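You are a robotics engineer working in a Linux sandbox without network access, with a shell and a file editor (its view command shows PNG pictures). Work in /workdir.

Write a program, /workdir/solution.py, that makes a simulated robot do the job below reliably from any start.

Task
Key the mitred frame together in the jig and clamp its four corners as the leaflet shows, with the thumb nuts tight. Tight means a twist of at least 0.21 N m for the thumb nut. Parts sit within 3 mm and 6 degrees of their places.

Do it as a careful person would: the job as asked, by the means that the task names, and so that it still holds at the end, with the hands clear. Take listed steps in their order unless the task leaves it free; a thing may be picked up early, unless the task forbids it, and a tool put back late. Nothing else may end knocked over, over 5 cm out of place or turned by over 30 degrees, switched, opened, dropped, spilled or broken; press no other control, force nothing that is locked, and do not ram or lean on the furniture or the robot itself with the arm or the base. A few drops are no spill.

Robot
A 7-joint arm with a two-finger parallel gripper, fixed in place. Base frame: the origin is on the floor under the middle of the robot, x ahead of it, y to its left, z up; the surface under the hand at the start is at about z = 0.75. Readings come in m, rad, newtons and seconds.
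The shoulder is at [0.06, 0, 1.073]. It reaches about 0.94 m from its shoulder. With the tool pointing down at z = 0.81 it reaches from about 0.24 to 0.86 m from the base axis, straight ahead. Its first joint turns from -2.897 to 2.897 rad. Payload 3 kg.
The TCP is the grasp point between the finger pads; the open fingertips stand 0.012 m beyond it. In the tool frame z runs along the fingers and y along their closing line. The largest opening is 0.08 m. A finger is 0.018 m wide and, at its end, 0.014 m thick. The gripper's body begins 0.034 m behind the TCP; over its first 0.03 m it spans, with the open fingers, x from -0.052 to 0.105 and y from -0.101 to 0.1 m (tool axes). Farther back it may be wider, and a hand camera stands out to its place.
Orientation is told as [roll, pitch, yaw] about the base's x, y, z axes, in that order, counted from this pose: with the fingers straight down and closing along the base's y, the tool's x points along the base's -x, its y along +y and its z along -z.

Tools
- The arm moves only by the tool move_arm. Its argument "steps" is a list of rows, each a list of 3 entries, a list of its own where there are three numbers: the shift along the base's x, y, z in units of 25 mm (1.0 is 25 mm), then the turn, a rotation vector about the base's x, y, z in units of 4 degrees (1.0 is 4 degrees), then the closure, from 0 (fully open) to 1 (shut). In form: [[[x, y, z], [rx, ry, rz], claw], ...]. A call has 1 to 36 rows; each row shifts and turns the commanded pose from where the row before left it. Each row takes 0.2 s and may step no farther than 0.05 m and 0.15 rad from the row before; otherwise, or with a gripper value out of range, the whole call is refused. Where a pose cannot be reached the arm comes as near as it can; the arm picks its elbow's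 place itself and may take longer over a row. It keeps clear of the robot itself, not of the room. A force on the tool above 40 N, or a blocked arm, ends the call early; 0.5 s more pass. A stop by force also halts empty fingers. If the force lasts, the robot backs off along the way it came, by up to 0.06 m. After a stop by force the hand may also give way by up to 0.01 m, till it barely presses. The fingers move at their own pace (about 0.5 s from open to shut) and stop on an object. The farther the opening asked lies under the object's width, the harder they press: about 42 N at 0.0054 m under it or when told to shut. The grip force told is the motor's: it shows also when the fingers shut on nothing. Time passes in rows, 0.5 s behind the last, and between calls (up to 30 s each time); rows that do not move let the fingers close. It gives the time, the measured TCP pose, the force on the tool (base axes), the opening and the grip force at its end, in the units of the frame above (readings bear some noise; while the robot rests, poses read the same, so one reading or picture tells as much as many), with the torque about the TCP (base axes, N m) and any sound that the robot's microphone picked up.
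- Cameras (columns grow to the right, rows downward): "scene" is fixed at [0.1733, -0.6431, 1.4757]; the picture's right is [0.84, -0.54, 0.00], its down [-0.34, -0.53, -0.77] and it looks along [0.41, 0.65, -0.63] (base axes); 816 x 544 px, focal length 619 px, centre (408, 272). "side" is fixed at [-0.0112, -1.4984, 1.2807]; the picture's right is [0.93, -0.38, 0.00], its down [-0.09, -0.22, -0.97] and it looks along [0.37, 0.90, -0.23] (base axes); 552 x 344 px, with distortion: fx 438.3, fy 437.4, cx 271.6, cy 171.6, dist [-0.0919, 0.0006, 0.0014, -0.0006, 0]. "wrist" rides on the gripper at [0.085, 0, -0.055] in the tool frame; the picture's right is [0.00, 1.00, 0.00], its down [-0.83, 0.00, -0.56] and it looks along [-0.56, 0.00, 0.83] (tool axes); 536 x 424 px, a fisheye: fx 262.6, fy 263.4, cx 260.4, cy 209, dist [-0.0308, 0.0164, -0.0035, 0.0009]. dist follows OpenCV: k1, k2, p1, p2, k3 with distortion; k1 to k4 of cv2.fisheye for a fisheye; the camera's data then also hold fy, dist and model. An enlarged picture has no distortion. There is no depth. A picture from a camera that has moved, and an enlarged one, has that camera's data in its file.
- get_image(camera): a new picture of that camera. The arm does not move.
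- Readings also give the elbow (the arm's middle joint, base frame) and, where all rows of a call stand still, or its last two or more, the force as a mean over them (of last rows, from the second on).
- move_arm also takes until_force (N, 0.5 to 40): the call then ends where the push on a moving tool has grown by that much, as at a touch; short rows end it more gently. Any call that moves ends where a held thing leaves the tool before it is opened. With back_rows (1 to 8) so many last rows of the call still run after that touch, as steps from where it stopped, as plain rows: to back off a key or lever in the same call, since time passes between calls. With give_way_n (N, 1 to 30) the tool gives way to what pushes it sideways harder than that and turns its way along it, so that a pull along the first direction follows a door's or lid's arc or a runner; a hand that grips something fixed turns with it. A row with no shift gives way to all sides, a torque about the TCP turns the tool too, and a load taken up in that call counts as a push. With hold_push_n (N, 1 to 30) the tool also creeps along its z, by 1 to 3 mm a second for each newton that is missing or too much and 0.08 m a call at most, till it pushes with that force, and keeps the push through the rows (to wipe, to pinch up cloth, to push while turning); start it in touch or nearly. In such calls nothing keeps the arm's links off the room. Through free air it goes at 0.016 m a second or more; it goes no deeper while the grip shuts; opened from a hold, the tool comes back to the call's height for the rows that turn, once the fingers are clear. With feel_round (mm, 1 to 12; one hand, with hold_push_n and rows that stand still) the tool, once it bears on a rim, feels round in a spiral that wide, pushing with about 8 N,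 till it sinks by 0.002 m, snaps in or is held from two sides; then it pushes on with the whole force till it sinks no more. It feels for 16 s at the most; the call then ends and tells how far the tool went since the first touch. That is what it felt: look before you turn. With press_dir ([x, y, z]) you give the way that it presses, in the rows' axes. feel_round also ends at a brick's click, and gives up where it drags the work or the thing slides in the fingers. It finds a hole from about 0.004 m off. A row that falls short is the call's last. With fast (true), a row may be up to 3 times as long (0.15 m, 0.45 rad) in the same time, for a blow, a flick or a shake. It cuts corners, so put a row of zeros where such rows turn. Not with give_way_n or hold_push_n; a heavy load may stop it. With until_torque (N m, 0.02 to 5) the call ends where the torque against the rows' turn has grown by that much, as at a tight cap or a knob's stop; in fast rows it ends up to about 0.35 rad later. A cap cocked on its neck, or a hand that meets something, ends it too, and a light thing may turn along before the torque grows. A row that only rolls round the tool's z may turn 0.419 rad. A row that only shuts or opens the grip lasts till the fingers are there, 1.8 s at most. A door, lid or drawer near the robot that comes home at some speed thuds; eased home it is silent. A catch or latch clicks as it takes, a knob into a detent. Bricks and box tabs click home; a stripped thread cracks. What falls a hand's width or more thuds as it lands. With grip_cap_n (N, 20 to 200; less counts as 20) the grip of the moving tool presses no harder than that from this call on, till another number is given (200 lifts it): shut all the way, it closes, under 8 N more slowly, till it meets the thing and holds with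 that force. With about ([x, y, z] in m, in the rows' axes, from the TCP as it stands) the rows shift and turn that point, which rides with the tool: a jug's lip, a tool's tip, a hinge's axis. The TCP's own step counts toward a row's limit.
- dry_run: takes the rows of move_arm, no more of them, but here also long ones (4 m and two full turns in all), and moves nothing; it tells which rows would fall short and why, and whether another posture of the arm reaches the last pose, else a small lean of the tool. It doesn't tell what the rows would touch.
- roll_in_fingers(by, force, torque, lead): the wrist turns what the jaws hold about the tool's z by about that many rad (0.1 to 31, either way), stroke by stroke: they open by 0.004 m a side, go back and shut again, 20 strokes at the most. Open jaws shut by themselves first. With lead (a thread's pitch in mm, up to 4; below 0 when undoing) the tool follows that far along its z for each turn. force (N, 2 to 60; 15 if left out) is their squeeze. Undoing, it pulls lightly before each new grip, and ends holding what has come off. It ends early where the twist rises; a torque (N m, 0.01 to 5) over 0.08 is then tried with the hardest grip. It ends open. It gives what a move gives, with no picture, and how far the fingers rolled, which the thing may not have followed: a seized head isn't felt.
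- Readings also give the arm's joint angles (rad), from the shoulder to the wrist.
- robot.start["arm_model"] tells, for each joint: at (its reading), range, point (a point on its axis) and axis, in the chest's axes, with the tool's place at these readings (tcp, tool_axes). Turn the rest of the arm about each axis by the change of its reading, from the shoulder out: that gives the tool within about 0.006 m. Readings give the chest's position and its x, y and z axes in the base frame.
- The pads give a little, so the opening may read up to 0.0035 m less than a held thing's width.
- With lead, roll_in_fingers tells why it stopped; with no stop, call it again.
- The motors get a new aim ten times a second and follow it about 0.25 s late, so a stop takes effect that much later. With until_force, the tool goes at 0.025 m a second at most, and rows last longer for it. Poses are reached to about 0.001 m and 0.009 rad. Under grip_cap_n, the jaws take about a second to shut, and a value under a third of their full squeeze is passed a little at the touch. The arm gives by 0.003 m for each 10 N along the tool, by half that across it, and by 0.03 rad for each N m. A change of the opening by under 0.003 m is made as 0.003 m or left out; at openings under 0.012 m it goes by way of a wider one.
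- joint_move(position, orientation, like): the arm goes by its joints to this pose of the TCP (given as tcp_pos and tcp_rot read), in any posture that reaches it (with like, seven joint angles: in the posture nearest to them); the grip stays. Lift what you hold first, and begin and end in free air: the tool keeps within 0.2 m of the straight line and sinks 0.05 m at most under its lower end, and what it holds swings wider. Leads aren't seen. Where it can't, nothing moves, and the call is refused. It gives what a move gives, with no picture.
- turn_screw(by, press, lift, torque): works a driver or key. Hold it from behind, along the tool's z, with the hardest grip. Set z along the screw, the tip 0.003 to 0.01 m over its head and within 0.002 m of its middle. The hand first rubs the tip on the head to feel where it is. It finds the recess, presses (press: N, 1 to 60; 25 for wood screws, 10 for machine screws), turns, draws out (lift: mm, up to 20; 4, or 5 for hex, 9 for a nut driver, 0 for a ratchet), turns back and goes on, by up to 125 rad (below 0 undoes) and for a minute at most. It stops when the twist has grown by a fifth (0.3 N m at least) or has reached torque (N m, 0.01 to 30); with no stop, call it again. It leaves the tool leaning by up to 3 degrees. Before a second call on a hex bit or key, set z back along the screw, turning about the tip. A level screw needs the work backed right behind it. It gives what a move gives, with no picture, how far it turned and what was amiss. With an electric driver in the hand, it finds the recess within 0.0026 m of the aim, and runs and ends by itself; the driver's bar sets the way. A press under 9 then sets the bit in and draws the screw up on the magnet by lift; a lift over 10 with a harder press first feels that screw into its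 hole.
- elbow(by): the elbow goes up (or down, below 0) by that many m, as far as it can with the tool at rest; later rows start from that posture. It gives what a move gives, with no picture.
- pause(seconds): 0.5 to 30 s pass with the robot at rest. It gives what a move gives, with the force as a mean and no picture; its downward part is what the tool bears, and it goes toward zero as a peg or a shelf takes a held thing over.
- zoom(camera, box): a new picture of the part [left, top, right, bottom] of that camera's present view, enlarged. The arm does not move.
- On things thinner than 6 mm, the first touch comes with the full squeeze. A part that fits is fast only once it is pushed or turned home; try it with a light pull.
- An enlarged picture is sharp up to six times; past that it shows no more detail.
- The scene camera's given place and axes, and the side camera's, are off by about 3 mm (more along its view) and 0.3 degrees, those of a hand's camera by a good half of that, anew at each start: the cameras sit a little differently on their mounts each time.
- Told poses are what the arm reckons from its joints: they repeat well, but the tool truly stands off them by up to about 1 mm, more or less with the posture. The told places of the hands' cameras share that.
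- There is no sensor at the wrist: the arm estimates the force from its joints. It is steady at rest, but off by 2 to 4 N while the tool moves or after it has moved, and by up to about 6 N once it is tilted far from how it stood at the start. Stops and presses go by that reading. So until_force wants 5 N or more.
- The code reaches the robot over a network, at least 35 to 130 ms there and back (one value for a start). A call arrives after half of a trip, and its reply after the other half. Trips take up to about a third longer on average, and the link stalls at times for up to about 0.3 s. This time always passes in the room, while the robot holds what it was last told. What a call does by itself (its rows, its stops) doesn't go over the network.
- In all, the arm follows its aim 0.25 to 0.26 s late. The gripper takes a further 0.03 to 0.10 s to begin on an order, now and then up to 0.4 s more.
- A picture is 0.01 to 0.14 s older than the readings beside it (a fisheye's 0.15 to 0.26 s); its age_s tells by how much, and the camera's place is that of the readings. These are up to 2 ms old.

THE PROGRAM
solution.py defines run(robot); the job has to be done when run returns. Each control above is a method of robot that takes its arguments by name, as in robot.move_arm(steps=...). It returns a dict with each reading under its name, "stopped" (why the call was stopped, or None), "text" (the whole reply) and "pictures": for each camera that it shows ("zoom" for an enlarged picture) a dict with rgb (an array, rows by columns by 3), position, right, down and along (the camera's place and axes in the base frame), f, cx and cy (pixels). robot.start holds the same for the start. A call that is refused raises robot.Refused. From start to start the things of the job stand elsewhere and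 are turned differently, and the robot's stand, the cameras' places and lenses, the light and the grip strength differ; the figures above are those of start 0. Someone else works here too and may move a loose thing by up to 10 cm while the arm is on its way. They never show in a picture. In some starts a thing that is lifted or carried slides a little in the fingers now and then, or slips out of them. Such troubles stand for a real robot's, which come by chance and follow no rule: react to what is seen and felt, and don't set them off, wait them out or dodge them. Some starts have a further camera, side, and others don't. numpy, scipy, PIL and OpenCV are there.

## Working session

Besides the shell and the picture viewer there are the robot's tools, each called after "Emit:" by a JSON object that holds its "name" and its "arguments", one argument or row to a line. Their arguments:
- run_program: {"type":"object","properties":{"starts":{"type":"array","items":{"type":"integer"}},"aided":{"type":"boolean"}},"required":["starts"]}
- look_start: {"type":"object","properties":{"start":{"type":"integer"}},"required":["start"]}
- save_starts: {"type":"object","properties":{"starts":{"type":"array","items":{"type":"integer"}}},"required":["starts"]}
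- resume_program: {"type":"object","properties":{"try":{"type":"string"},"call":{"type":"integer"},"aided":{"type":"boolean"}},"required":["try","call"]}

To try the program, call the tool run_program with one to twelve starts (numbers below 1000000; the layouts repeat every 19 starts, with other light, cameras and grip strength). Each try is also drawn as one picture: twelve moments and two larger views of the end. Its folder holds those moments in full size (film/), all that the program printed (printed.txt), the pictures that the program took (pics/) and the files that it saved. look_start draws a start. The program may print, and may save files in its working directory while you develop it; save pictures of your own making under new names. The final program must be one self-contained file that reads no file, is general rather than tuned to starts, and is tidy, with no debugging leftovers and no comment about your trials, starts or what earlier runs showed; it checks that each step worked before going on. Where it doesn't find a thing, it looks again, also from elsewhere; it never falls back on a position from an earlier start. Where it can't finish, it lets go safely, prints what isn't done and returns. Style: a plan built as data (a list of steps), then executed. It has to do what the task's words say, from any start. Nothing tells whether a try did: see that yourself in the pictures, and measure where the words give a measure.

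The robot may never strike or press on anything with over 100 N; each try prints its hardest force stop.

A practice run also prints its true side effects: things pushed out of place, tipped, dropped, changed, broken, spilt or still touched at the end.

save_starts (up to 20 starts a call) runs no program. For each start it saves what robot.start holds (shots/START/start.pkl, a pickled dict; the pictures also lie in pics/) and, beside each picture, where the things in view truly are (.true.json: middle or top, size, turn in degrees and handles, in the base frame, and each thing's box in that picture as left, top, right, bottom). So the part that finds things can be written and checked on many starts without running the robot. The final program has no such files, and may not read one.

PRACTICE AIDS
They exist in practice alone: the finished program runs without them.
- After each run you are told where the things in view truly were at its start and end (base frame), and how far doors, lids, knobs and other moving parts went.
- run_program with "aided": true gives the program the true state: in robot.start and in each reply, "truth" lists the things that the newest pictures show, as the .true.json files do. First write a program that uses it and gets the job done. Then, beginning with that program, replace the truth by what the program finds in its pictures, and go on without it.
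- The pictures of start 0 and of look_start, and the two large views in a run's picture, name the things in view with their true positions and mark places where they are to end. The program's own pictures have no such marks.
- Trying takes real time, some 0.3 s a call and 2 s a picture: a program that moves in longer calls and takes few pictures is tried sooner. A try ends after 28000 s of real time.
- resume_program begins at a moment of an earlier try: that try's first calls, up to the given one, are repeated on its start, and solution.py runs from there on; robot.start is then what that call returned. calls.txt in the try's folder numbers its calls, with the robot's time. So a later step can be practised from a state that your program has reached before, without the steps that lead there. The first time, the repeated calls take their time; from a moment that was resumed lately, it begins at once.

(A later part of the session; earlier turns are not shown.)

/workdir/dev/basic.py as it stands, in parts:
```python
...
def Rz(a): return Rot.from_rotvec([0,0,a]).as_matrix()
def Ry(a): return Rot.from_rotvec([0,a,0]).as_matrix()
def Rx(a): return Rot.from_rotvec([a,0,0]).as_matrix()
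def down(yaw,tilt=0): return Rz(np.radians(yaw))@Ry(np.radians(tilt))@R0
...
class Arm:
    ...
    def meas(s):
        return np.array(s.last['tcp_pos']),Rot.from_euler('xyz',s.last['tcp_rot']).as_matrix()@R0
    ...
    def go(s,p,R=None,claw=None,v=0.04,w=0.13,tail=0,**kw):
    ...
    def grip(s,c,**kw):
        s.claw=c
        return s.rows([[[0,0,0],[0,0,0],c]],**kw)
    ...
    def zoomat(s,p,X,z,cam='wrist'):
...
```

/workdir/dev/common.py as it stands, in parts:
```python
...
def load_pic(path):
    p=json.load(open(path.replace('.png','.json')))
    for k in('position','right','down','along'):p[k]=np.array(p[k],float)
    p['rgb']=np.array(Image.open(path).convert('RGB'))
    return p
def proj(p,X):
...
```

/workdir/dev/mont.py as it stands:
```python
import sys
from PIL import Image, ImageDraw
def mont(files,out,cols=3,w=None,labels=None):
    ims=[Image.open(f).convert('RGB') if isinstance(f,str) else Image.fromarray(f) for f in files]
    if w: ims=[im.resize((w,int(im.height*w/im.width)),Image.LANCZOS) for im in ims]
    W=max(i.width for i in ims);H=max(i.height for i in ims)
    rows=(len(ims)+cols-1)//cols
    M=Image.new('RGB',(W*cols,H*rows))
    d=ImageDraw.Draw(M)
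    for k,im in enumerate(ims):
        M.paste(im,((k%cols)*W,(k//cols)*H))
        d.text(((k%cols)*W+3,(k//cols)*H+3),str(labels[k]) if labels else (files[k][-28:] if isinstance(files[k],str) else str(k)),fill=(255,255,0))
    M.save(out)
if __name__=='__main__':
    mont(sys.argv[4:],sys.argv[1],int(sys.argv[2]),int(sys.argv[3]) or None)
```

View /workdir/viz/a.png

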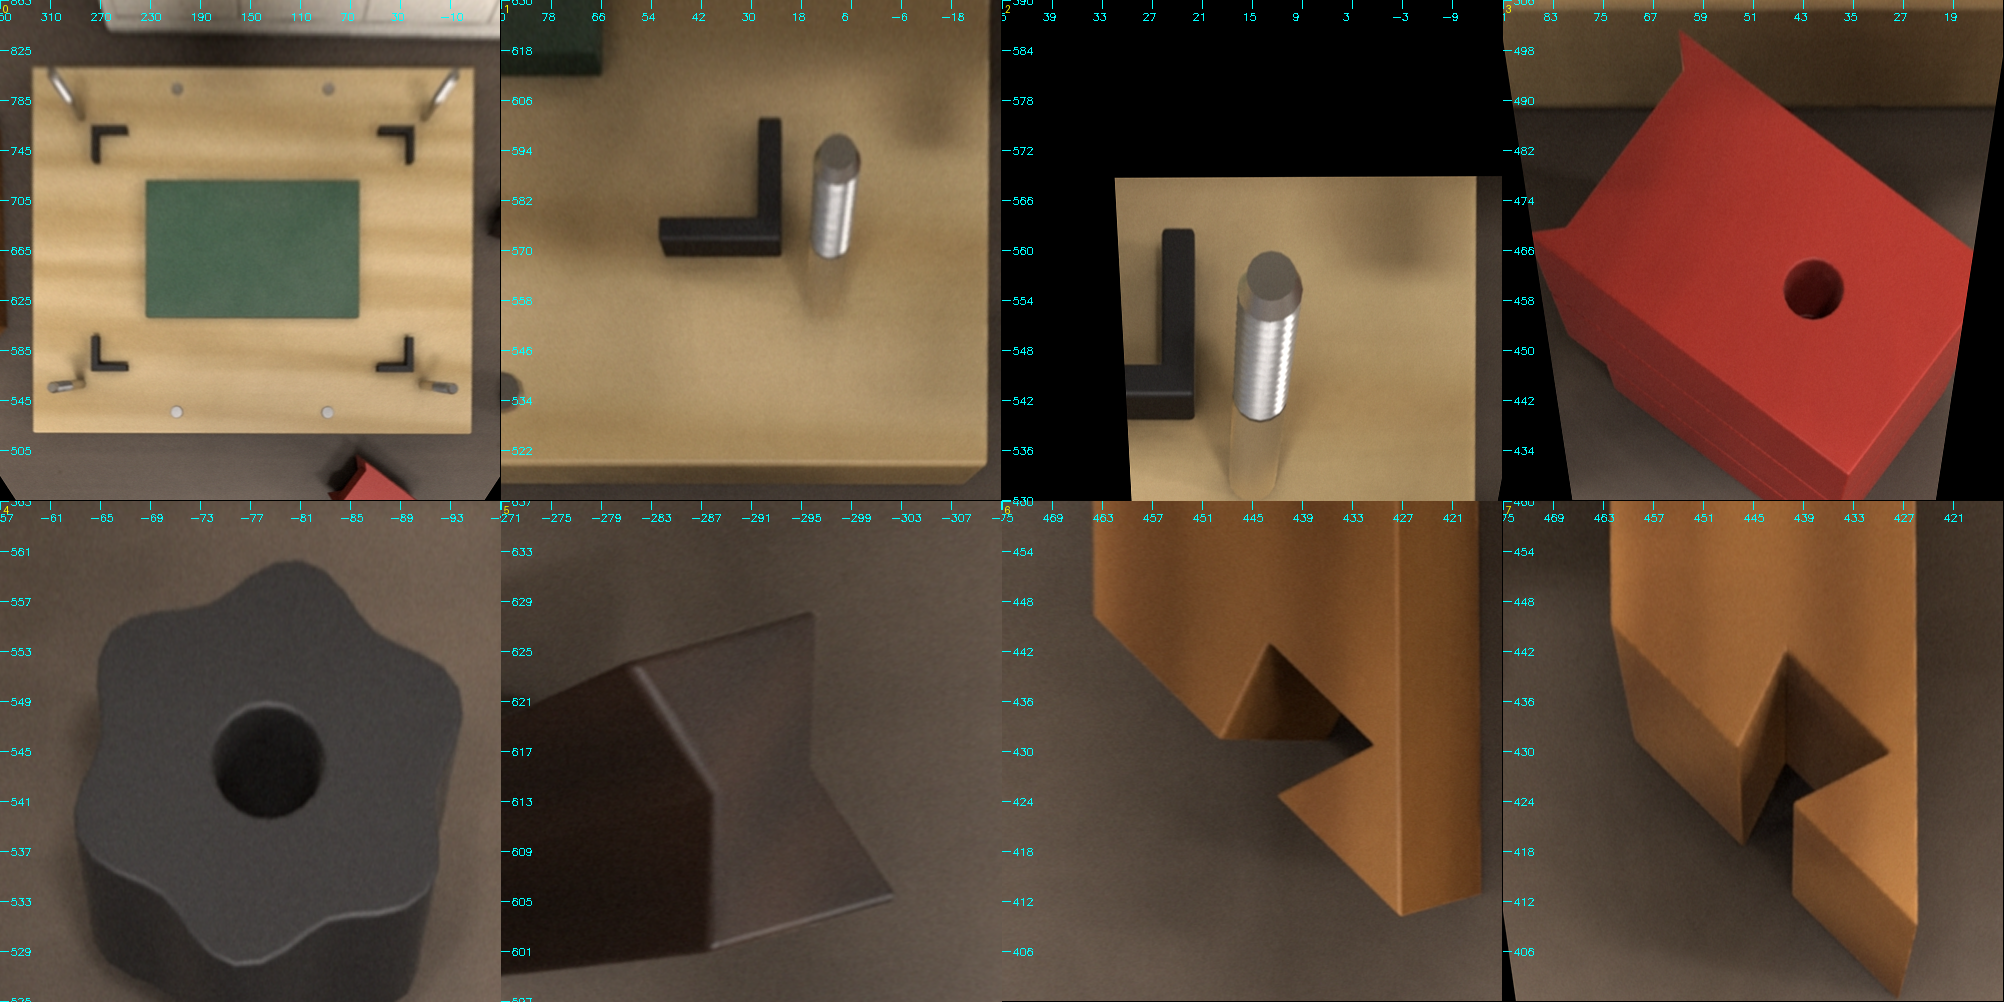

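```bash
cd /workdir; cat > dev/v0.py <<'EOF'
"""measuring tool"""
import numpy as np, cv2
from scipy.spatial.transform import Rotation as Rot
from common import proj, load_pic
def pose(x,y,z,yaw):
    T=np.eye(4);T[:3,:3]=Rot.from_rotvec([0,0,yaw]).as_matrix();T[:3,3]=x,y,z;return T
def ap(T,P): return P@T[:3,:3].T+T[:3,3]
def circle(x,y,r,n=24):
    a=np.arange(n)*2*np.pi/n;return np.c_[x+r*np.cos(a),y+r*np.sin(a)]
def blocked(P,C,poly,z0,z1):
    d=C-P;P=P+d/np.linalg.norm(d,axis=1)[:,None]*6e-4;d=C-P
    dz=np.where(abs(d[:,2])<1e-9,1e-9,d[:,2])
    ta=(z0+5e-5-P[:,2])/dz;tb=(z1-5e-5-P[:,2])/dz
    t0=np.clip(np.minimum(ta,tb),0,1);t1=np.clip(np.maximum(ta,tb),0,1)
    A=P[:,:2]+d[:,:2]*t0[:,None];D=d[:,:2]*(t1-t0)[:,None]
    E=np.roll(poly,-1,0)-poly;W=poly[None]-A[:,None]
    den=D[:,None,0]*E[None,:,1]-D[:,None,1]*E[None,:,0];den=np.where(abs(den)<1e-15,1e-15,den)
    s=(W[...,0]*E[None,:,1]-W[...,1]*E[None,:,0])/den;u=(W[...,0]*D[:,None,1]-W[...,1]*D[:,None,0])/den
    hit=(u>=0)&(u<1)&(s>0)
    return (t1>t0)&((hit&(s<1)).any(1)|(hit.sum(1)%2==1))
def edges(prisms,n):
    P=[];T=[]
    for pr in prisms:
        poly,z0,z1,fl=pr
        Q=np.roll(poly,-1,0)
        k=1 if 's' in fl else n
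        t=(np.arange(k)+1)/(k+1)
        for z,c in((z1,'t'),(z0,'b')):
            if c in fl:
                for a,b in zip(poly,Q):
                    P.append(np.c_[a+(b-a)*t[:,None],np.full(k,z)]);T.append(np.tile(np.r_[b-a,0]/np.linalg.norm(b-a),(k,1)))
        if 'v' in fl:
            for a in poly:
                P.append(np.c_[np.tile(a,(k,1)),z0+(z1-z0)*t]);T.append(np.tile([0,0,1.],(k,1)))
    return np.vstack(P),np.vstack(T)
def corr(p,c):
    q=dict(p);A=np.array([p['right'],p['down'],p['along']])
    q['position']=p['position']+A.T@c[:3]
    q['right'],q['down'],q['along']=(A.T@Rot.from_rotvec(c[3:6]).as_matrix()).T
    return q
def measure(p,X,T,rng):
    u=proj(p,X);t=proj(p,X+T*1e-4)-u;L=np.linalg.norm(t,axis=1);t/=L[:,None];n=t[:,::-1]*[1,-1]
    sc=p['f']/np.linalg.norm(X-p['position'],axis=1)
    R=int(max(3,np.median(sc)*rng));s=np.arange(-R-1,R+1.01,0.5)
    if 'im' not in p:p['im']=cv2.GaussianBlur(np.log(p['rgb'].astype(np.float32)+12),(0,0),0.8)
    prof=0
    for k in(-2,-1,0,1,2):
        g=(u[:,None]+n[:,None]*s[None,:,None]+t[:,None]*k-0.5).astype(np.float32)
        prof=prof+cv2.remap(p['im'],g[...,0],g[...,1],cv2.INTER_LINEAR,borderMode=cv2.BORDER_REPLICATE)/5
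    G=np.linalg.norm(prof[:,2:]-prof[:,:-2],axis=2);s=s[1:-1]
    pk=(G[:,1:-1]>=G[:,:-2])&(G[:,1:-1]>G[:,2:])
    S=G[:,1:-1]*pk*np.exp(-0.5*(s[1:-1]/R)**2);i=S.argmax(1)+1;r=np.arange(len(u))
    a,b,c=G[r,i-1],G[r,i],G[r,i+1];off=s[i]+0.25*(a-c)/np.minimum(a-2*b+c,-1e-9)
    H,W=p['rgb'].shape[:2]
    ok=(S.max(1)>0.025)&(u>4).all(1)&(u<[W-4,H-4]).all(1)
    return u+n*off[:,None],n,ok,sc
def fit(par,fixed,scene,pics,rngs=(0.003,0.002,0.001,0.0007,0.0005,0.0005),n=8,prior={}):
    """scene(par,i)-> (pic, [(T,prisms)])"""
    from scipy.optimize import least_squares
    keys=[k for k in par if k not in fixed];par=dict(par)
    def pts(par,i):
        p,objs=scene(par,i);X=[];D=[]
        for T,pr in objs:
            P,Tn=edges(pr,n);X.append(ap(T,P));D.append(Tn@T[:3,:3].T)
        return p,objs,np.vstack(X),np.vstack(D)
    for rng in rngs:
        M=[]
        for i in range(len(pics)):
            p,objs,X,D=pts(par,i);vis=np.ones(len(X),bool)
            for T,prs in objs:
                Ti=np.linalg.inv(T)
                for pr in prs:
                    if 'h' not in pr[3]:vis&=~blocked(ap(Ti,X),ap(Ti,p['position']),*pr[:3])
            q,nn,ok,sc=measure(p,X,D,rng);pics[i]['im']=p['im'];M.append((q,nn,ok&vis,sc,vis))
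        def res(x):
            pp=dict(par);pp.update(zip(keys,x));o=[]
            for i,(q,nn,ok,sc,vis) in enumerate(M):
                p,_,X,_=pts(pp,i);o.append((((proj(p,X)-q)*nn).sum(1)/sc*1e3)[ok])
            return np.concatenate(o+[[(pp[k]-m)/s*0.1 for k,(m,s) in prior.items()]])
        r=least_squares(res,[par[k] for k in keys],loss='cauchy',f_scale=rng*1e3/4,max_nfev=8,x_scale='jac',diff_step=None)
        par.update(zip(keys,r.x))
    print('med res mm',np.median(abs(r.fun)),'n',len(r.fun))
    out=[]
    for i,(q,nn,ok,sc,vis) in enumerate(M):
        p,_,X,_=pts(par,i);im=p['rgb'].copy();u=proj(p,X)
        for a,o,v in zip(u,ok,vis):
            if v and abs(a).max()<3000:cv2.circle(im,(int(a[0]*8-4),int(a[1]*8-4)),8,(0,255,0) if o else (0,128,255),-1,cv2.LINE_AA,3)
        out.append(im)
    return par,out
EOF
cat > dev/m1.py <<'EOF'
from v0 import *
from mont import mont
d='/workdir/runs/004_start0/pics/'
pics=[load_pic(d+f'{k:03d}_zoom.png') for k in(3,4,8,11,17,19,22,23)]
def rect(a,b):return np.array([[a,b],[-a,b],[-a,-b],[a,-b]])
def scene(P,i):
    m={k:v*1e-3 for k,v in P.items()}
    pr=[(rect(m['px'],m['py']),-m['z']+0.75,0,'t'),(rect(m['gx'],m['gy']),0,m['gh'],'tbv')]
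    for sx in(1,-1):
        for sy in(1,-1):
            a,b,w,l=m['lx'],m['ly'],m['lw'],m['ll']
            L=np.array([[a,b],[a,b-l],[a+w,b-l],[a+w,b+w],[a-l,b+w],[a-l,b]])*[sx,sy]
            pr.append((L,0,m['lh'],'tbv'))
            pr.append((circle(sx*m['sx'],sy*m['sy'],m['tr'],12),m['sh']-0.003,m['sh'],'ts'))
            pr.append((circle(sx*m['bx'],sy*m['by'],m['br'],12),0,m['bh'],'ts'))
    return corr(pics[i],np.array([m['c%d'%k] for k in range(6)])),[(pose(m['x'],m['y'],m['z'],m['yaw']),pr)]
par=dict(x=665,y=149,z=768,yaw=0,px=145,py=175,gx=53.5,gy=83.5,gh=5,lx=90.5,ly=120.5,lw=5,ll=24,lh=5,sx=106,sy=136,sh=42,tr=2.8,bx=129,by=60,br=4.5,bh=0.5,**{'c%d'%k:0 for k in range(6)})
fx=[k for k in par if k not in('x','y','z','yaw','c0','c1','c2','c3','c4','c5')]
pri={'c%d'%k:(0,1.5 if k<3 else 2.5) for k in range(6)};pri['z']=(768,1)
par,o=fit(par,fx,scene,pics,rngs=(0.004,0.003,0.002),prior=pri)
par,o=fit(par,['gy'],scene,pics,prior=pri)
print({k:round(float(v),2) for k,v in par.items()})
mont(o,'/workdir/viz/a.png',4)
EOF
cd dev; time python3 m1.py
```

```text
med res mm 0.6524219250086873 n 2640
med res mm 0.45602115308248264 n 2969
{'x': 663.55, 'y': 149.71, 'z': 861.23, 'yaw': -2.54, 'px': 143.99, 'py': 173.75, 'gx': 53.7, 'gy': 83.5, 'gh': 3.2, 'lx': 90.04, 'ly': 120.04, 'lw': 5.41, 'll': 21.98, 'lh': 0.31, 'sx': 105.89, 'sy': 135.71, 'sh': 38.87, 'tr': 2.9, 'bx': -893997.72, 'by': 621559.62, 'br': -535586.05, 'bh': 356252.0, 'c0': 1.2, 'c1': 51.87, 'c2': -73.95, 'c3': 6.47, 'c4': 1.04, 'c5': -1.43}
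real	0m22.119s
user	0m25.911s
sys	0m0.088s
```

View /workdir/viz/a.png

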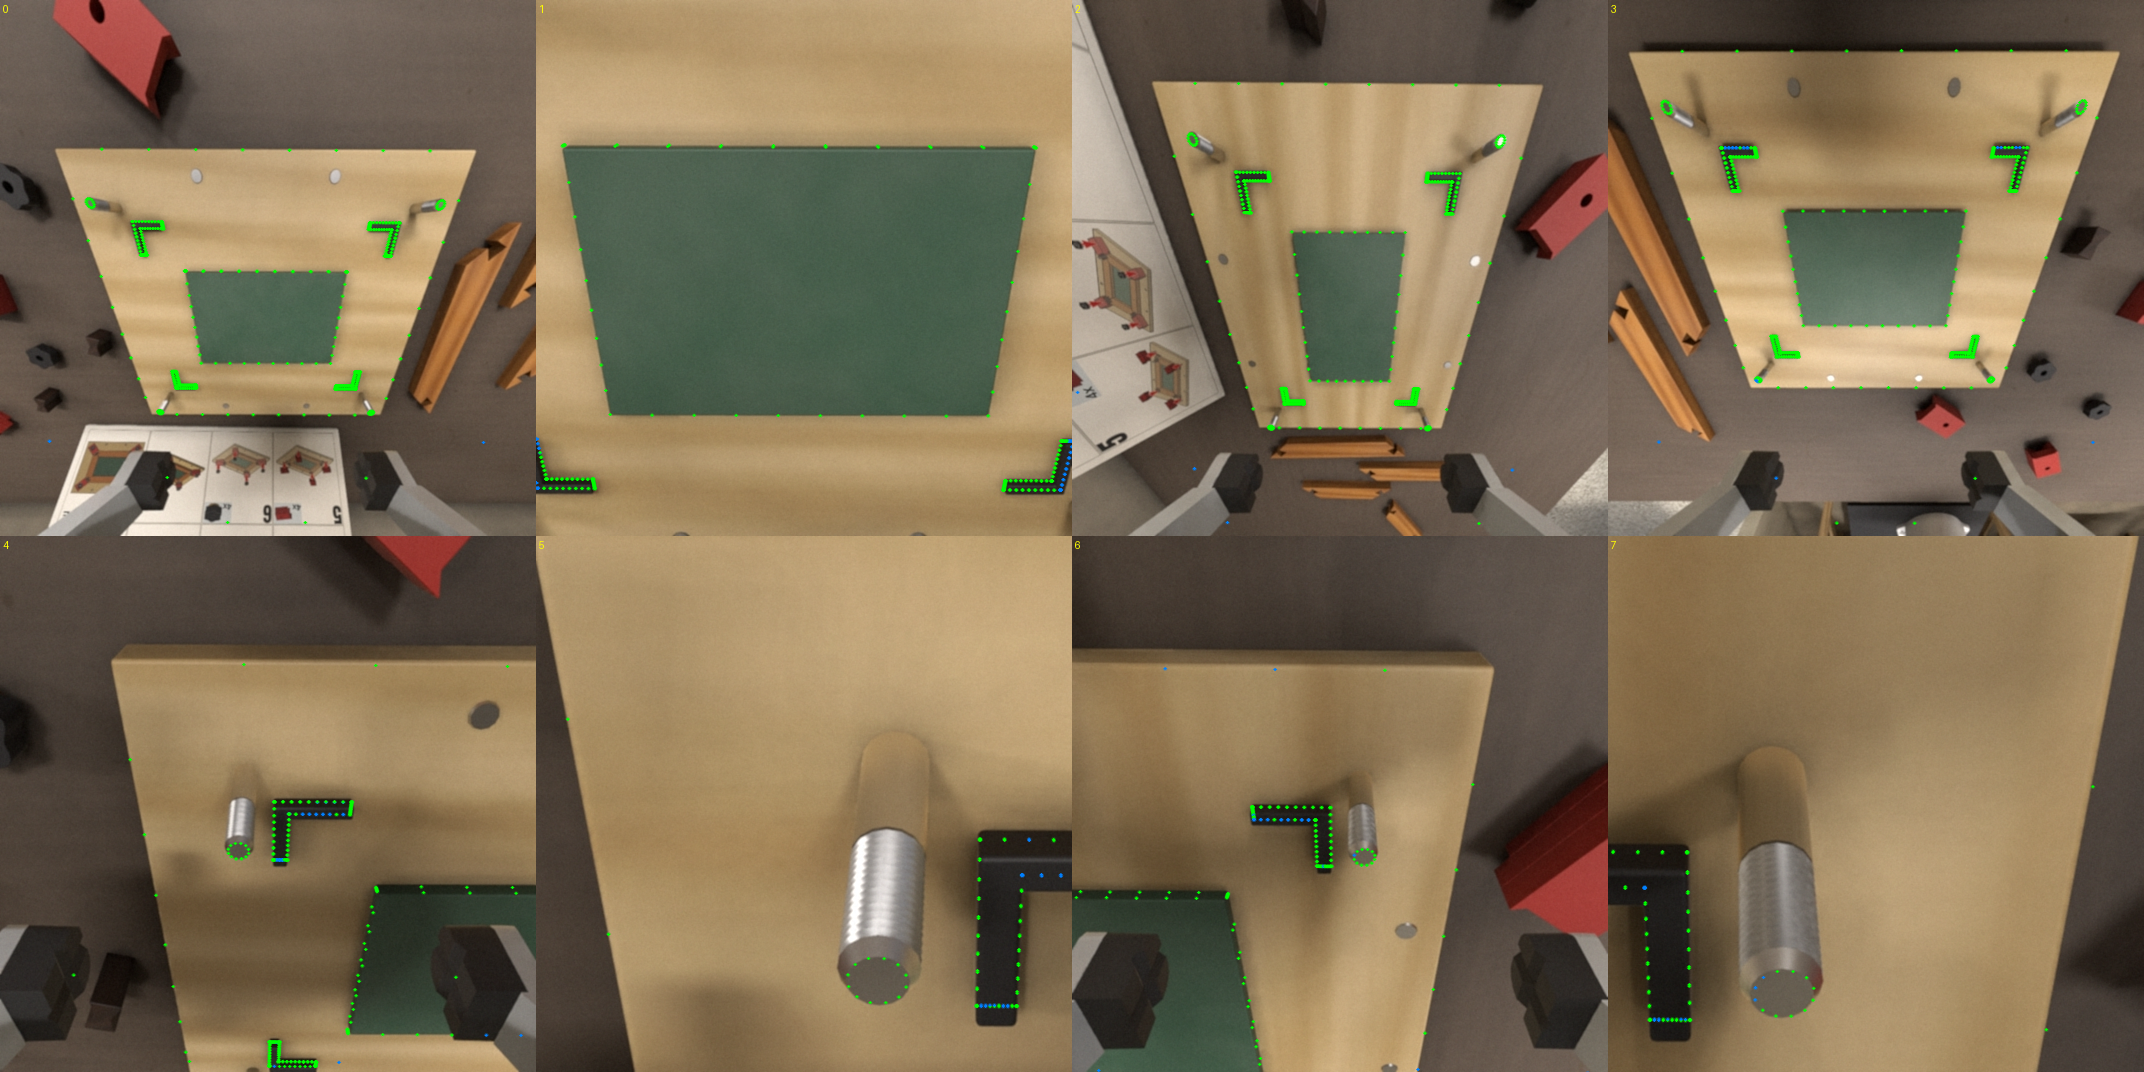

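```bash
mkdir -p /workdir/src; cd /workdir; cat > src/a_geom.py <<'EOF'
import itertools
from dataclasses import dataclass, field

import cv2
import numpy as np
from scipy.spatial.transform import Rotation

MM = 1e-3
DEG = np.pi / 180
UP = np.array([0.0, 0.0, 1.0])


# --------------------------------------------------------------------------- poses

def turn(vector):
    """The rotation matrix of a rotation vector."""
    return cv2.Rodrigues(np.asarray(vector, float))[0]


def turn_between(a, b):
    """The rotation vector, in base axes, that takes pose a to pose b."""
    return Rotation.from_matrix(b[:3, :3] @ a[:3, :3].T).as_rotvec()


def frame(place=(0, 0, 0), axes=None):
    pose = np.eye(4)
    pose[:3, 3] = place
    if axes is not None:
        pose[:3, :3] = axes
    return pose


def flat(x, y, z, yaw=0.0):
    return frame((x, y, z), turn((0, 0, yaw)))


def inverse(pose):
    return frame(-pose[:3, :3].T @ pose[:3, 3], pose[:3, :3].T)


def carry(pose, points):
    return np.asarray(points) @ pose[:3, :3].T + pose[:3, 3]


def shifted(pose, by):
    return frame(pose[:3, 3] + by, pose[:3, :3])


def raised(pose, by):
    return shifted(pose, UP * by)


def yaw_of(pose):
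    return np.arctan2(pose[1, 0], pose[0, 0])


def wrap(angle, period=2 * np.pi):
    return (angle + period / 2) % period - period / 2


def unit(vectors):
    return vectors / np.linalg.norm(vectors, axis=-1, keepdims=True)


def grid(*axes):
    return np.stack(np.meshgrid(*axes, indexing="ij"), -1).reshape(-1, len(axes))


def span(half, step):
    count = int(round(half / step))
    return np.arange(-count, count + 1) * step


# --------------------------------------------------------------------------- shapes

@dataclass
class Prism:
    """An upright prism over a polygon. A bore has edges but hides nothing."""
    outline: np.ndarray
    low: float
    high: float
    smooth: bool = False
    bore: bool = False

    def __post_init__(self):
        outline = np.asarray(self.outline, float)
        x, y = outline.T
        anticlockwise = x @ np.roll(y, -1) > y @ np.roll(x, -1)
        self.outline = outline if anticlockwise != self.bore else outline[::-1]
        self.sides = np.roll(self.outline, -1, 0) - self.outline

    def crossings(self, starts, ways):
        """Where each ray of the plane crosses each side (in units of its way), or NaN."""
        sx, sy = self.sides.T
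        wx, wy = self.outline[:, 0] - starts[:, :1], self.outline[:, 1] - starts[:, 1:2]
        below = ways[:, :1] * sy - ways[:, 1:2] * sx + 1e-18
        along, on_side = (wx * sy - wy * sx) / below, (wx * ways[:, 1:2] - wy * ways[:, :1]) / below
        return np.where((on_side >= 0) & (on_side < 1) & (along > 0), along, np.nan)

    def holds(self, points):
        hits = self.crossings(points[:, :2], np.tile([0.8, 0.61], (len(points), 1)))
        return (np.isfinite(hits).sum(1) % 2 == 1) & (points[:, 2] > self.low) & (points[:, 2] < self.high)

    def hides(self, points, eye):
        ways = eye - points
        ends = (np.array([self.low + 2e-5, self.high - 2e-5]) - points[:, 2:]) / (ways[:, 2:] + 1e-12)
        first, last = ends.min(1).clip(0, 1), ends.max(1).clip(0, 1)
        hits = self.crossings(points[:, :2] + ways[:, :2] * first[:, None], ways[:, :2] * (last - first)[:, None])
        return (last > first) & ((hits < 1).any(1) | (np.isfinite(hits).sum(1) % 2 == 1))

    def edges(self, step):
        """Rows of: point, direction, the normals of the two faces there, and whether it is a sharp edge."""
        normals = np.c_[unit(self.sides)[:, ::-1] * [1, -1], np.zeros(len(self.sides))]
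        rows = []
        for i, (corner, side) in enumerate(zip(self.outline, self.sides)):
            count = max(1, int(np.linalg.norm(side) / step))
            for share in (np.arange(count) + 0.5) / count:
                for z, cap in ((self.low, -UP), (self.high, UP)):
                    rows.append([*(corner + side * share), z, *unit(side), 0, *normals[i], *cap, 1])
            count = 0 if self.bore else int((self.high - self.low) / step)
            for share in (np.arange(count) + 0.5) / max(count, 1):
                z = self.low + (self.high - self.low) * share
                rows.append([*corner, z, *UP, *normals[i], *normals[i - 1], not self.smooth])
        return np.array(rows)


class Shape:
    """A rigid body made of prisms, with points strewn along its edges."""

    def __init__(self, prisms, step=2 * MM):
        self.solids = [prism for prism in prisms if not prism.bore]
        rows = []
        for prism in prisms:
            edges = prism.edges(step)
            beyond = edges[:, :3] + (edges[:, 9:12] - edges[:, 6:9]) * 0.1 * MM
            flush = self.holds(beyond) & (edges[:, 5] == 0)
            rows.append(edges[~flush])
        self.points, self.directions, self.face_a, self.face_b, sharp = np.split(np.vstack(rows), [3, 6, 9, 12], 1)
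        self.sharp = sharp[:, 0] > 0
        self.low, self.high = self.points.min(0), self.points.max(0)
        self.radius = np.linalg.norm(self.points, axis=1).max()

    def holds(self, points):
        return np.any([prism.holds(points) for prism in self.solids], 0)

    def hides(self, points, eye):
        points = points + unit(eye - points) * 0.5 * MM
        return np.any([prism.hides(points, eye) for prism in self.solids], 0)

    def seen_from(self, eye):
        """The indices of the edge points that show from there, and which of them are on the outline."""
        to_eye = unit(eye - self.points)
        a, b = (to_eye * self.face_a).sum(1), (to_eye * self.face_b).sum(1)
        outline = (a > 0) != (b > 0)
        crease = (np.minimum(a, b) > 0.12) & self.sharp
        chosen = np.flatnonzero(outline | crease)
        chosen = chosen[~self.hides(self.points[chosen], eye)]
        return chosen, outline[chosen]


def box(x, y, z):
    return Prism([(x[0], y[0]), (x[1], y[0]), (x[1], y[1]), (x[0], y[1])], *z)


def ring(radius, at=(0, 0), count=24):
    angles = np.arange(count) * 2 * np.pi / count
    return at + np.c_[np.cos(angles), np.sin(angles)] * np.reshape(radius, (-1, 1))


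def mirrored(half, axis):
    """A closed outline from one half of it and that half's mirror image."""
    half = np.array(half, float)
    other = half[::-1] * np.where(np.arange(2) == axis, -1, 1)
    return np.vstack([half, other[abs(other[:, axis]) > 1e-9]])
EOF
cat > dev/v1.py <<'EOF'
import sys;sys.path.insert(0,'/workdir/src')
from a_geom import *
from common import proj, load_pic
from v0 import corr
from mont import mont
def measure(p,X,T,rng,strong):
    u=proj(p,X);t=proj(p,X+T*1e-4)-u;L=np.linalg.norm(t,axis=1);t/=L[:,None];n=t[:,::-1]*[1,-1]
    sc=p['f']/np.linalg.norm(X-p['position'],axis=1)
    R=int(max(2,np.median(sc)*rng));s=np.arange(-R-1,R+1.01,0.5)
    if 'im' not in p:p['im']=cv2.GaussianBlur(p['rgb'].astype(np.float32),(0,0),0.7)
    prof=0
    for k in(-2,-1,0,1,2):
        g=(u[:,None]+n[:,None]*s[None,:,None]+t[:,None]*k-0.5).astype(np.float32)
        prof=prof+cv2.remap(p['im'],g[...,0],g[...,1],cv2.INTER_CUBIC,borderMode=cv2.BORDER_REPLICATE)/5
    G=np.linalg.norm(prof[:,2:]-prof[:,:-2],axis=2);s=s[1:-1]
    pk=(G[:,1:-1]>=G[:,:-2])&(G[:,1:-1]>G[:,2:])
    S=G[:,1:-1]*pk*np.exp(-0.5*(s[1:-1]/R)**2);i=S.argmax(1)+1;r=np.arange(len(u))
    a,b,c=G[r,i-1],G[r,i],G[r,i+1];off=s[i]+0.25*(a-c)/np.minimum(a-2*b+c,-1e-9)
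    H,W=p['rgb'].shape[:2]
    ok=(S.max(1)>strong)&(u>4).all(1)&(u<[W-4,H-4]).all(1)
    return u+n*off[:,None],n,ok,sc
def fit(par,free,build,place,pics,rngs=(3,2,1,0.7,0.5,0.5),prior={},creases=False,strong=3,mask=None,step=2e-3):
    """build(m)->list of prisms ; place(m,i)->(pic,pose)"""
    par=dict(par);keys=list(free)
    def M(par):return {k:v*1e-3 for k,v in par.items()}
    for rng in rngs:
        S=Shape(build(M(par)),step)
        # derivative of the edge points by nearest-vertex interpolation
        V0=np.vstack([np.c_[np.vstack([q.outline]*2),np.repeat([q.low,q.high],len(q.outline))] for q in build(M(par))])
        segs=[];o=0
        for q in build(M(par)):
            n=len(q.outline)
            for j in range(n):segs+=[(o+j,o+(j+1)%n),(o+n+j,o+n+(j+1)%n),(o+j,o+n+j)]
            o+=2*n
        segs=np.array(segs);A=V0[segs[:,0]];B=V0[segs[:,1]]-A
        t=(((S.points[:,None]-A)*B).sum(2)/(B*B).sum(1)).clip(0,1);dd=np.linalg.norm(A+t[...,None]*B-S.points[:,None],axis=2);j=dd.argmin(1);t=t[np.arange(len(j)),j][:,None]
        def pts(m):
            V=np.vstack([np.c_[np.vstack([q.outline]*2),np.repeat([q.low,q.high],len(q.outline))] for q in build(m)])
            return V[segs[j,0]]*(1-t)+V[segs[j,1]]*t
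        D=[]
        for i in range(len(pics)):
            p,T=place(M(par),i);idx,out=S.seen_from(carry(inverse(T),p['position']))
            if not(creases and rng<=0.7):idx=idx[out]
            if mask:idx=idx[mask(S.points[idx],i)]
            q,nn,ok,sc=measure(p,carry(T,S.points[idx]),S.directions[idx]@T[:3,:3].T,rng*1e-3,strong);pics[i]['im']=p['im'];D.append((idx,q,nn,ok,sc))
        def res(x):
            pp=dict(par);pp.update(zip(keys,x));m=M(pp);P=pts(m);o=[]
            for i,(idx,q,nn,ok,sc) in enumerate(D):
                p,T=place(m,i);o.append((((proj(p,carry(T,P[idx]))-q)*nn).sum(1)/sc*1e3)[ok])
            return np.concatenate(o)
        x=np.array([par[k] for k in keys],float);r=res(x)
        J=np.stack([(res(x+0.01*e)-r)/0.01 for e in np.eye(len(x))],1)
        pw=np.array([1/prior[k][1] if k in prior else 1/20 for k in keys])*0.3;pm=np.array([prior[k][0] if k in prior else par[k] for k in keys])
        dx=np.zeros(len(x))
        for it in range(10):
            e=r+J@dx;w=1/(1+(e/(rng/4))**2)
            dx=-np.linalg.solve(J.T@(J*w[:,None])+np.diag(pw**2),J.T@(w*r)+pw**2*(x-pm))
        par.update(zip(keys,x+dx))
    print('med res mm %.3f'%np.median(abs(e)),'n',len(e),{k:round(float(par[k]),2) for k in keys})
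    out=[];P=pts(M(par))
    for i,(idx,q,nn,ok,sc) in enumerate(D):
        p,T=place(M(par),i);im=p['rgb'].copy();u=proj(p,carry(T,P[idx]))
        for a,o in zip(u,ok):
            if abs(a).max()<3000:cv2.circle(im,(int(a[0]*8-4),int(a[1]*8-4)),7,(0,255,0) if o else (0,128,255),-1,cv2.LINE_AA,3)
        out.append(im)
    return par,out
CK=['c%d'%k for k in range(6)]
CPRI={'c%d'%k:(0,1.5 if k<3 else 2.5) for k in range(6)}
def camc(m):return np.array([m[k] for k in CK])
EOF
cat > dev/m1.py <<'EOF'
from v1 import *
d='/workdir/runs/004_start0/pics/'
pics=[load_pic(d+f'{k:03d}_zoom.png') for k in(3,4,8,11,17,19,22,23)]
def build(m):
    pr=[box((-m['px'],m['px']),(-m['py'],m['py']),(-m['ph'],-1e-3*0.2)),box((-m['gx'],m['gx']),(-m['gy'],m['gy']),(0,m['gh']))]
    for sx in(1,-1):
        for sy in(1,-1):
            a,b,w,l=m['lx'],m['ly'],m['lw'],m['ll']
            L=np.array([[a,b],[a,b-l],[a+w,b-l],[a+w,b+w],[a-l,b+w],[a-l,b]])*[sx,sy]
            pr.append(Prism(L,0,m['lh']))
            pr.append(Prism(ring(m['tr'],(sx*m['sx'],sy*m['sy']),12),m['sh']-0.001,m['sh'],smooth=True))
            pr.append(Prism(ring(m['sr'],(sx*m['sx'],sy*m['sy']),12),0.022,m['sh']-m['sc'],smooth=True))
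    return pr
def place(m,i):return corr(pics[i],camc(m)),flat(m['x'],m['y'],m['z'],m['yaw'])
par=dict(x=665,y=149,z=768,yaw=0,px=145,py=175,ph=18,gx=53.5,gy=83.5,gh=5,lx=90.5,ly=120.5,lw=5,ll=24,lh=5,sx=106,sy=136,sh=42,tr=2.8,sr=4,sc=2,**{k:0 for k in CK})
pri=dict(CPRI,z=(768,1))
par,o=fit(par,['x','y','z','yaw']+CK,build,place,pics,rngs=(4,3,2),prior=pri)
par,o=fit(par,list(par),build,place,pics,prior=pri)
mont(o,'/workdir/viz/a.png',4)
C={k:par[k] for k in CK}
outs=[]
def one(files,par,build,free,**kw):
    pics=[load_pic(d+f'{k:03d}_zoom.png') for k in files]
    par.update(C)
    def place(m,i):return corr(pics[i],camc(m)),flat(m['x'],m['y'],m['z'],m['yaw'])
    par,o=fit(par,['x','y','z','yaw'],build,place,pics,rngs=(3,2,1),prior=dict(z=(750,1)),**kw)
    par,o=fit(par,['x','y','z','yaw']+free,build,place,pics,rngs=(1.5,1,0.7,0.5,0.4),prior=dict(z=(750,1)),creases=True,**kw);outs.extend(o)
one((41,44),dict(x=617,y=-291,z=750,yaw=279,a=12,b=8,w=4.2,h=29),lambda m:[Prism([(m['a'],m['b']),(0,m['w']),(-m['a'],m['b']),(-m['a'],-m['b']),(0,-m['w']),(m['a'],-m['b'])],0,m['h'])],['a','b','w','h'],strong=1.2,step=1e-3)
ang=np.arange(72)*2*np.pi/72
one((34,37),dict(x=545,y=-77,z=750,yaw=1937,r=14.6,a=1.4,a2=0,h=19,l=5,b=4.5),lambda m:[Prism(ring(m['r']+m['a']*np.cos(6*ang)+m['a2']*np.cos(12*ang),count=72),m['l'],m['h'],smooth=True),Prism(ring(m['b']),0,m['h'],bore=True)],['r','a','a2','h','l','b'],strong=1.2,step=1e-3)
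def mould(m):
    L=m['L'];w=m['w'];e=np.array([-1,1])/2**.5;n=np.array([-1,-1])/2**.5;o=np.array([L,-w])+e*m['s']
    half=[(L,-w),o-e*m['n'],o-e*m['b']+n*m['d'],o+e*m['b']+n*m['d'],o+e*m['n'],(L-2*w,w)]
    return [Prism(mirrored(half,0),0,m['h'])]
one((48,51),dict(x=530,y=446,z=750,yaw=0,L=120,w=18,s=25.4,n=4.8,b=8.6,d=12.5,h=18),mould,['w','s','n','b','d','h'],strong=1.5,step=1e-3)
def hold(m):
    half=[(-m['a'],m['w']),(m['t'],m['w']),(m['e'],m['w']-m['t']+m['e'])]
    return [Prism(mirrored(half,1),m['l'],m['h']),Prism(ring(m['b']),0,m['h'],bore=True)]
one((27,30),dict(x=460.5,y=41.7,z=750,yaw=925,a=21,w=20,t=43,e=39,l=18,h=30,b=4.75),hold,['a','w','t','e','b'],strong=1.5,step=1e-3,mask=lambda P,i:P[:,2]>0.029)
mont(outs,'/workdir/viz/b.png',4)
EOF
cd dev; time python3 m1.py
```

```text
med res mm 0.260 n 5260 {'x': 663.52, 'y': 149.89, 'z': 766.95, 'yaw': 1.88, 'c0': 0.6, 'c1': -0.04, 'c2': 2.49, 'c3': 6.66, 'c4': 4.18, 'c5': -4.09}
med res mm 0.135 n 5215 {'x': 663.46, 'y': 149.79, 'z': 768.42, 'yaw': -0.04, 'px': 144.6, 'py': 174.5, 'ph': 17.14, 'gx': 53.33, 'gy': 83.33, 'gh': 5.37, 'lx': 90.5, 'ly': 120.5, 'lw': 5.08, 'll': 22.31, 'lh': 5.57, 'sx': 105.74, 'sy': 135.66, 'sh': 40.85, 'tr': 2.58, 'sr': 4.0, 'sc': 2.39, 'c0': 1.1, 'c1': 0.88, 'c2': 1.93, 'c3': 7.51, 'c4': 2.15, 'c5': -2.68}
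med res mm 0.222 n 301 {'x': 616.04, 'y': -291.11, 'z': 749.65, 'yaw': 277.79}
med res mm 0.065 n 381 {'x': 615.83, 'y': -290.94, 'z': 751.0, 'yaw': 275.32, 'a': 11.77, 'b': 7.66, 'w': 3.86, 'h': 28.15}
med res mm 0.122 n 239 {'x': 543.51, 'y': -77.01, 'z': 750.29, 'yaw': 1937.21}
med res mm 0.062 n 310 {'x': 543.61, 'y': -77.02, 'z': 750.0, 'yaw': 1938.53, 'r': 14.71, 'a': 1.38, 'a2': 0.0, 'h': 19.02, 'l': 6.33, 'b': 4.39}
med res mm 0.058 n 430 {'x': 528.81, 'y': 445.98, 'z': 750.3, 'yaw': 8.9}
med res mm 0.033 n 589 {'x': 528.82, 'y': 446.06, 'z': 750.57, 'yaw': 10.0, 'w': 17.97, 's': 25.22, 'n': 4.62, 'b': 8.64, 'd': 12.25, 'h': 17.59}
med res mm 0.084 n 208 {'x': 457.82, 'y': 41.33, 'z': 750.24, 'yaw': 926.68}
med res mm 0.065 n 377 {'x': 457.87, 'y': 41.43, 'z': 750.45, 'yaw': 926.5, 'a': 21.13, 'w': 19.84, 't': 42.91, 'e': 38.75, 'b': 4.28}
real	0m6.101s
user	0m6.679s
sys	0m0.164s
```

View /workdir/viz/b.png

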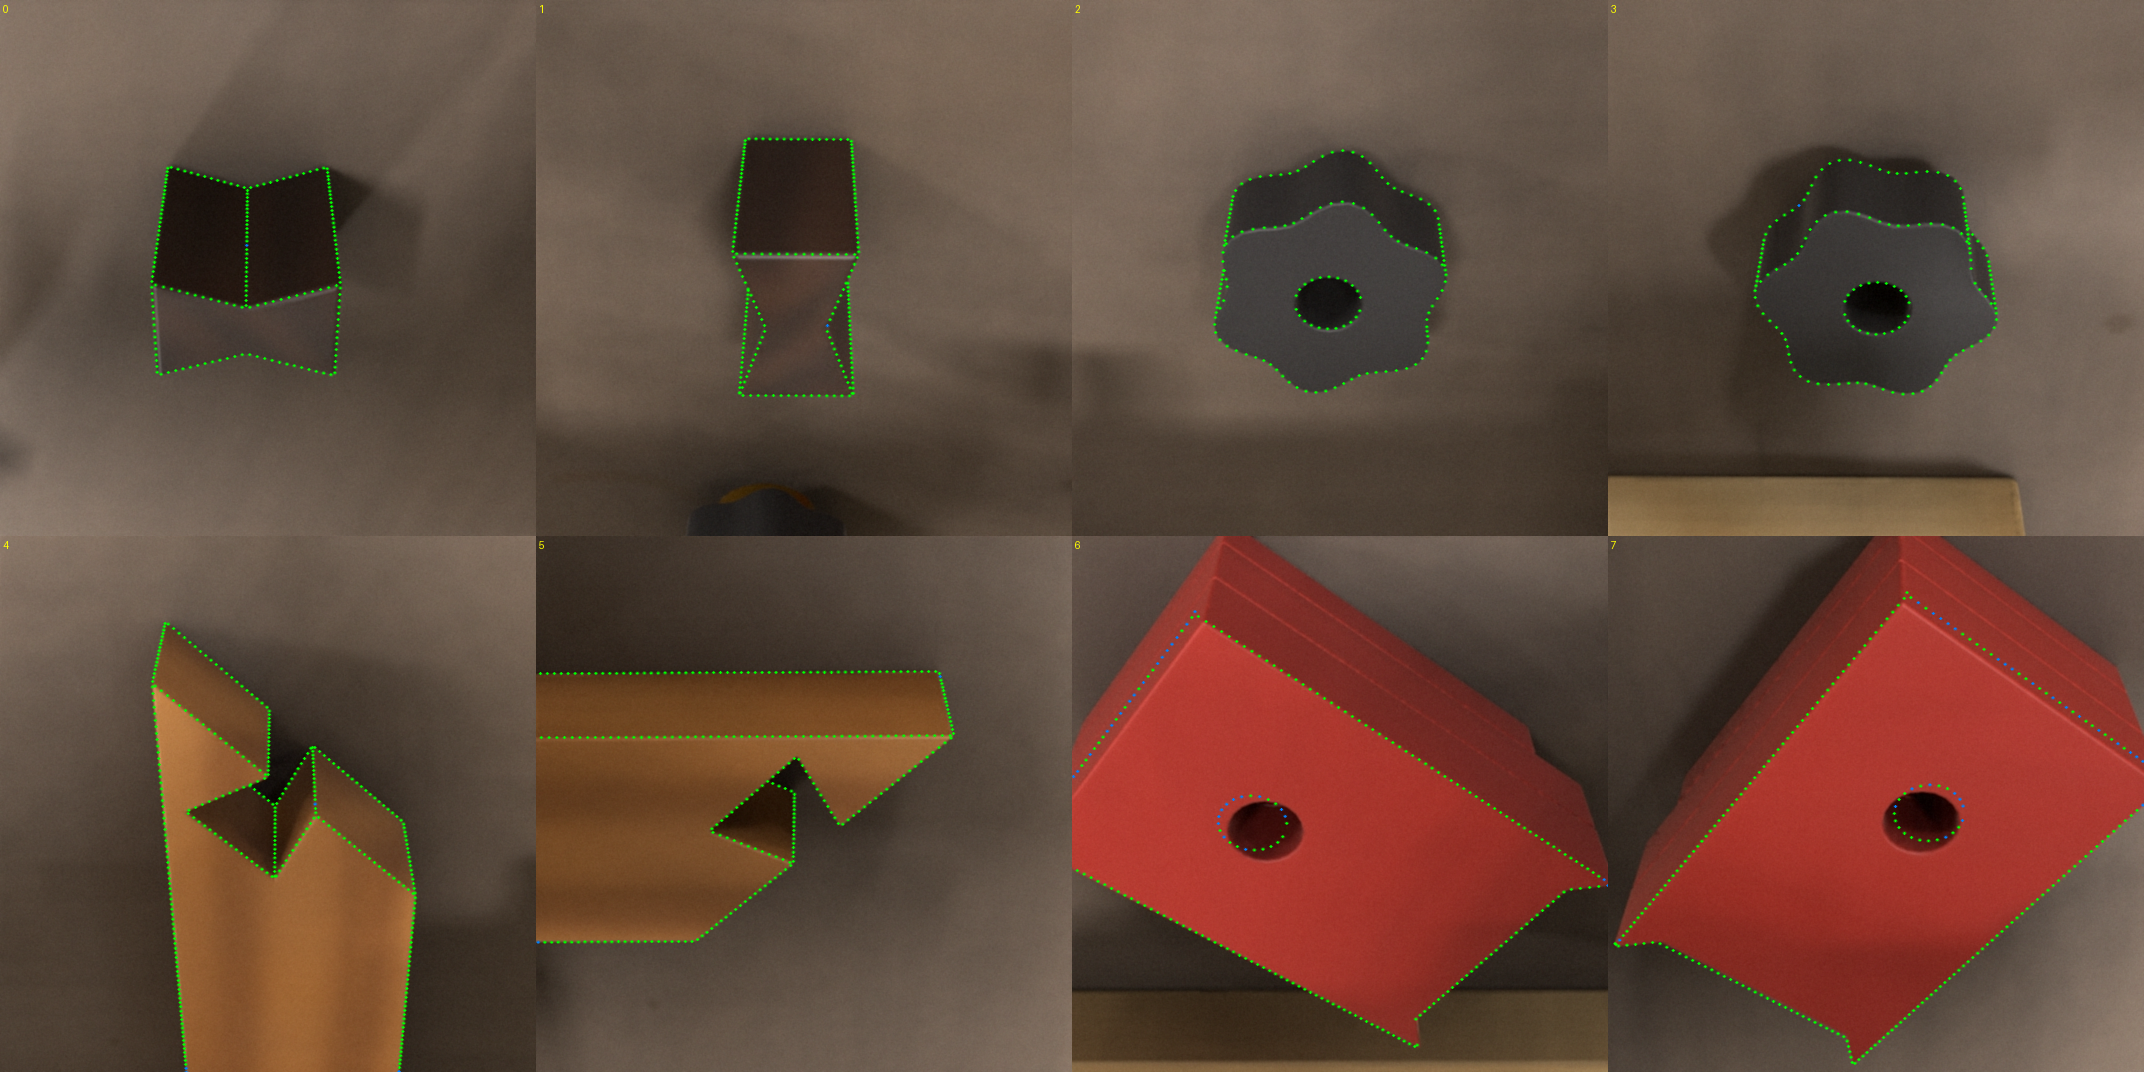

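```bash
cd /workdir; cat > solution.py <<'EOF'
import sys;sys.path.insert(0,'/workdir/dev')
from basic import *
def run(robot):
    A=Arm(robot)
    st=robot.start;p=st['pictures']['wrist']
    def camT(p):
        T=np.eye(4);T[:3,:3]=np.array([p['right'],p['down'],p['along']]).T;T[:3,3]=p['position'];return T
    T0=np.eye(4);T0[:3,:3]=np.array(st['arm_model']['tool_axes']).T;T0[:3,3]=st['tcp_pos']
    M=np.linalg.inv(T0)@camT(p)
    def look(tag=''):
        r=robot.get_image(camera='wrist');p=r['pictures']['wrist'];T=camT(p)@np.linalg.inv(M)
        print('CAM',tag,'err mm',np.round((T[:3,3]-A.p)*1e3,2),'mrad',np.round(Rot.from_matrix(T[:3,:3]@A.R.T).as_rotvec()*1e3,1),'| read',np.round((A.meas()[0]-A.p)*1e3,2),np.round(Rot.from_matrix(A.meas()[1]@A.R.T).as_rotvec()*1e3,1),list(r))
        return p
    A.go([0.6,0.1,0.87],down(0));look('arrive')
    A.last=robot.pause(seconds=1);look('pause')
    for k in range(4):A.go(A.p+[0.0002,0,0]);look('x+.2')
    for k in range(4):A.go(A.p+[-0.0002,0,0]);look('x-.2')
    for k in range(4):A.go(A.p+[0,0.0003,0]);look('y+.3')
    for k in range(4):A.go(A.p,Rz(0.002)@A.R);look('yaw+2')
    for k in range(4):A.go(A.p,Rz(-0.002)@A.R);look('yaw-2')
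    for k in range(3):A.go(A.p,Ry(0.002)@A.R);look('pitch+2')
    for k in range(3):A.go(A.p+[0,0,-0.01]);look('z-10')
    for k in range(2):A.go(A.p);look('zero')
    # hand from the scene camera
    sc=st['pictures']['scene']
    for yaw in(-32.4,57.6):
        P=np.array([0.45,-0.21,1.0]);A.go(P,down(yaw));look('hand')
        A.zoomat(sc,P+[0,0,0.05],2,'scene');A.zoomat(sc,P+[0,0,0.01],5,'scene')
    for c in(0.5,0.7,1):
        A.grip(c);p=look('grip');A.zoomat(p,A.p,3)
    A.zoomat(sc,P+[0,0,0.01],5,'scene')
    A.grip(0)
    for r_,t,yw in((0.86,0,0),(0.88,-10,0),(0.9,-20,0),(0.92,20,180),(0.94,35,180),(0.95,45,180),(0.955,50,180)):
        R=Ry(-np.radians(abs(t)))@down(yw);d=np.array([r_,0,0.775])-A.p
        rv=Rot.from_matrix(R@A.R.T).as_rotvec()
        try:print('DRY',r_,t,yw,robot.dry_run(steps=[[(d/0.025).tolist(),(np.degrees(rv)/4).tolist(),0]]))
        except Exception as e:print('DRY',e)
    J=np.array([0.665,0.15,0.768])
    for P,R in(([0.6,0.15,0.93],down(0,-20)),([0.66,0.15,0.93],down(0,25)),([0.66,0.15,0.93],Rx(0.4)@down(0)),([0.66,0.15,0.93],Rx(-0.4)@down(0)),([0.66,0.15,0.9],down(-90)),([0.66,0.15,0.9],down(0)),([0.66,0.15,0.9],down(90)),([0.64,0.15,0.9],down(180))):
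        A.go(P,R,tail=2);p=look('cal');A.zoomat(p,J,1.6)
EOF
```

```text
(no output)
```

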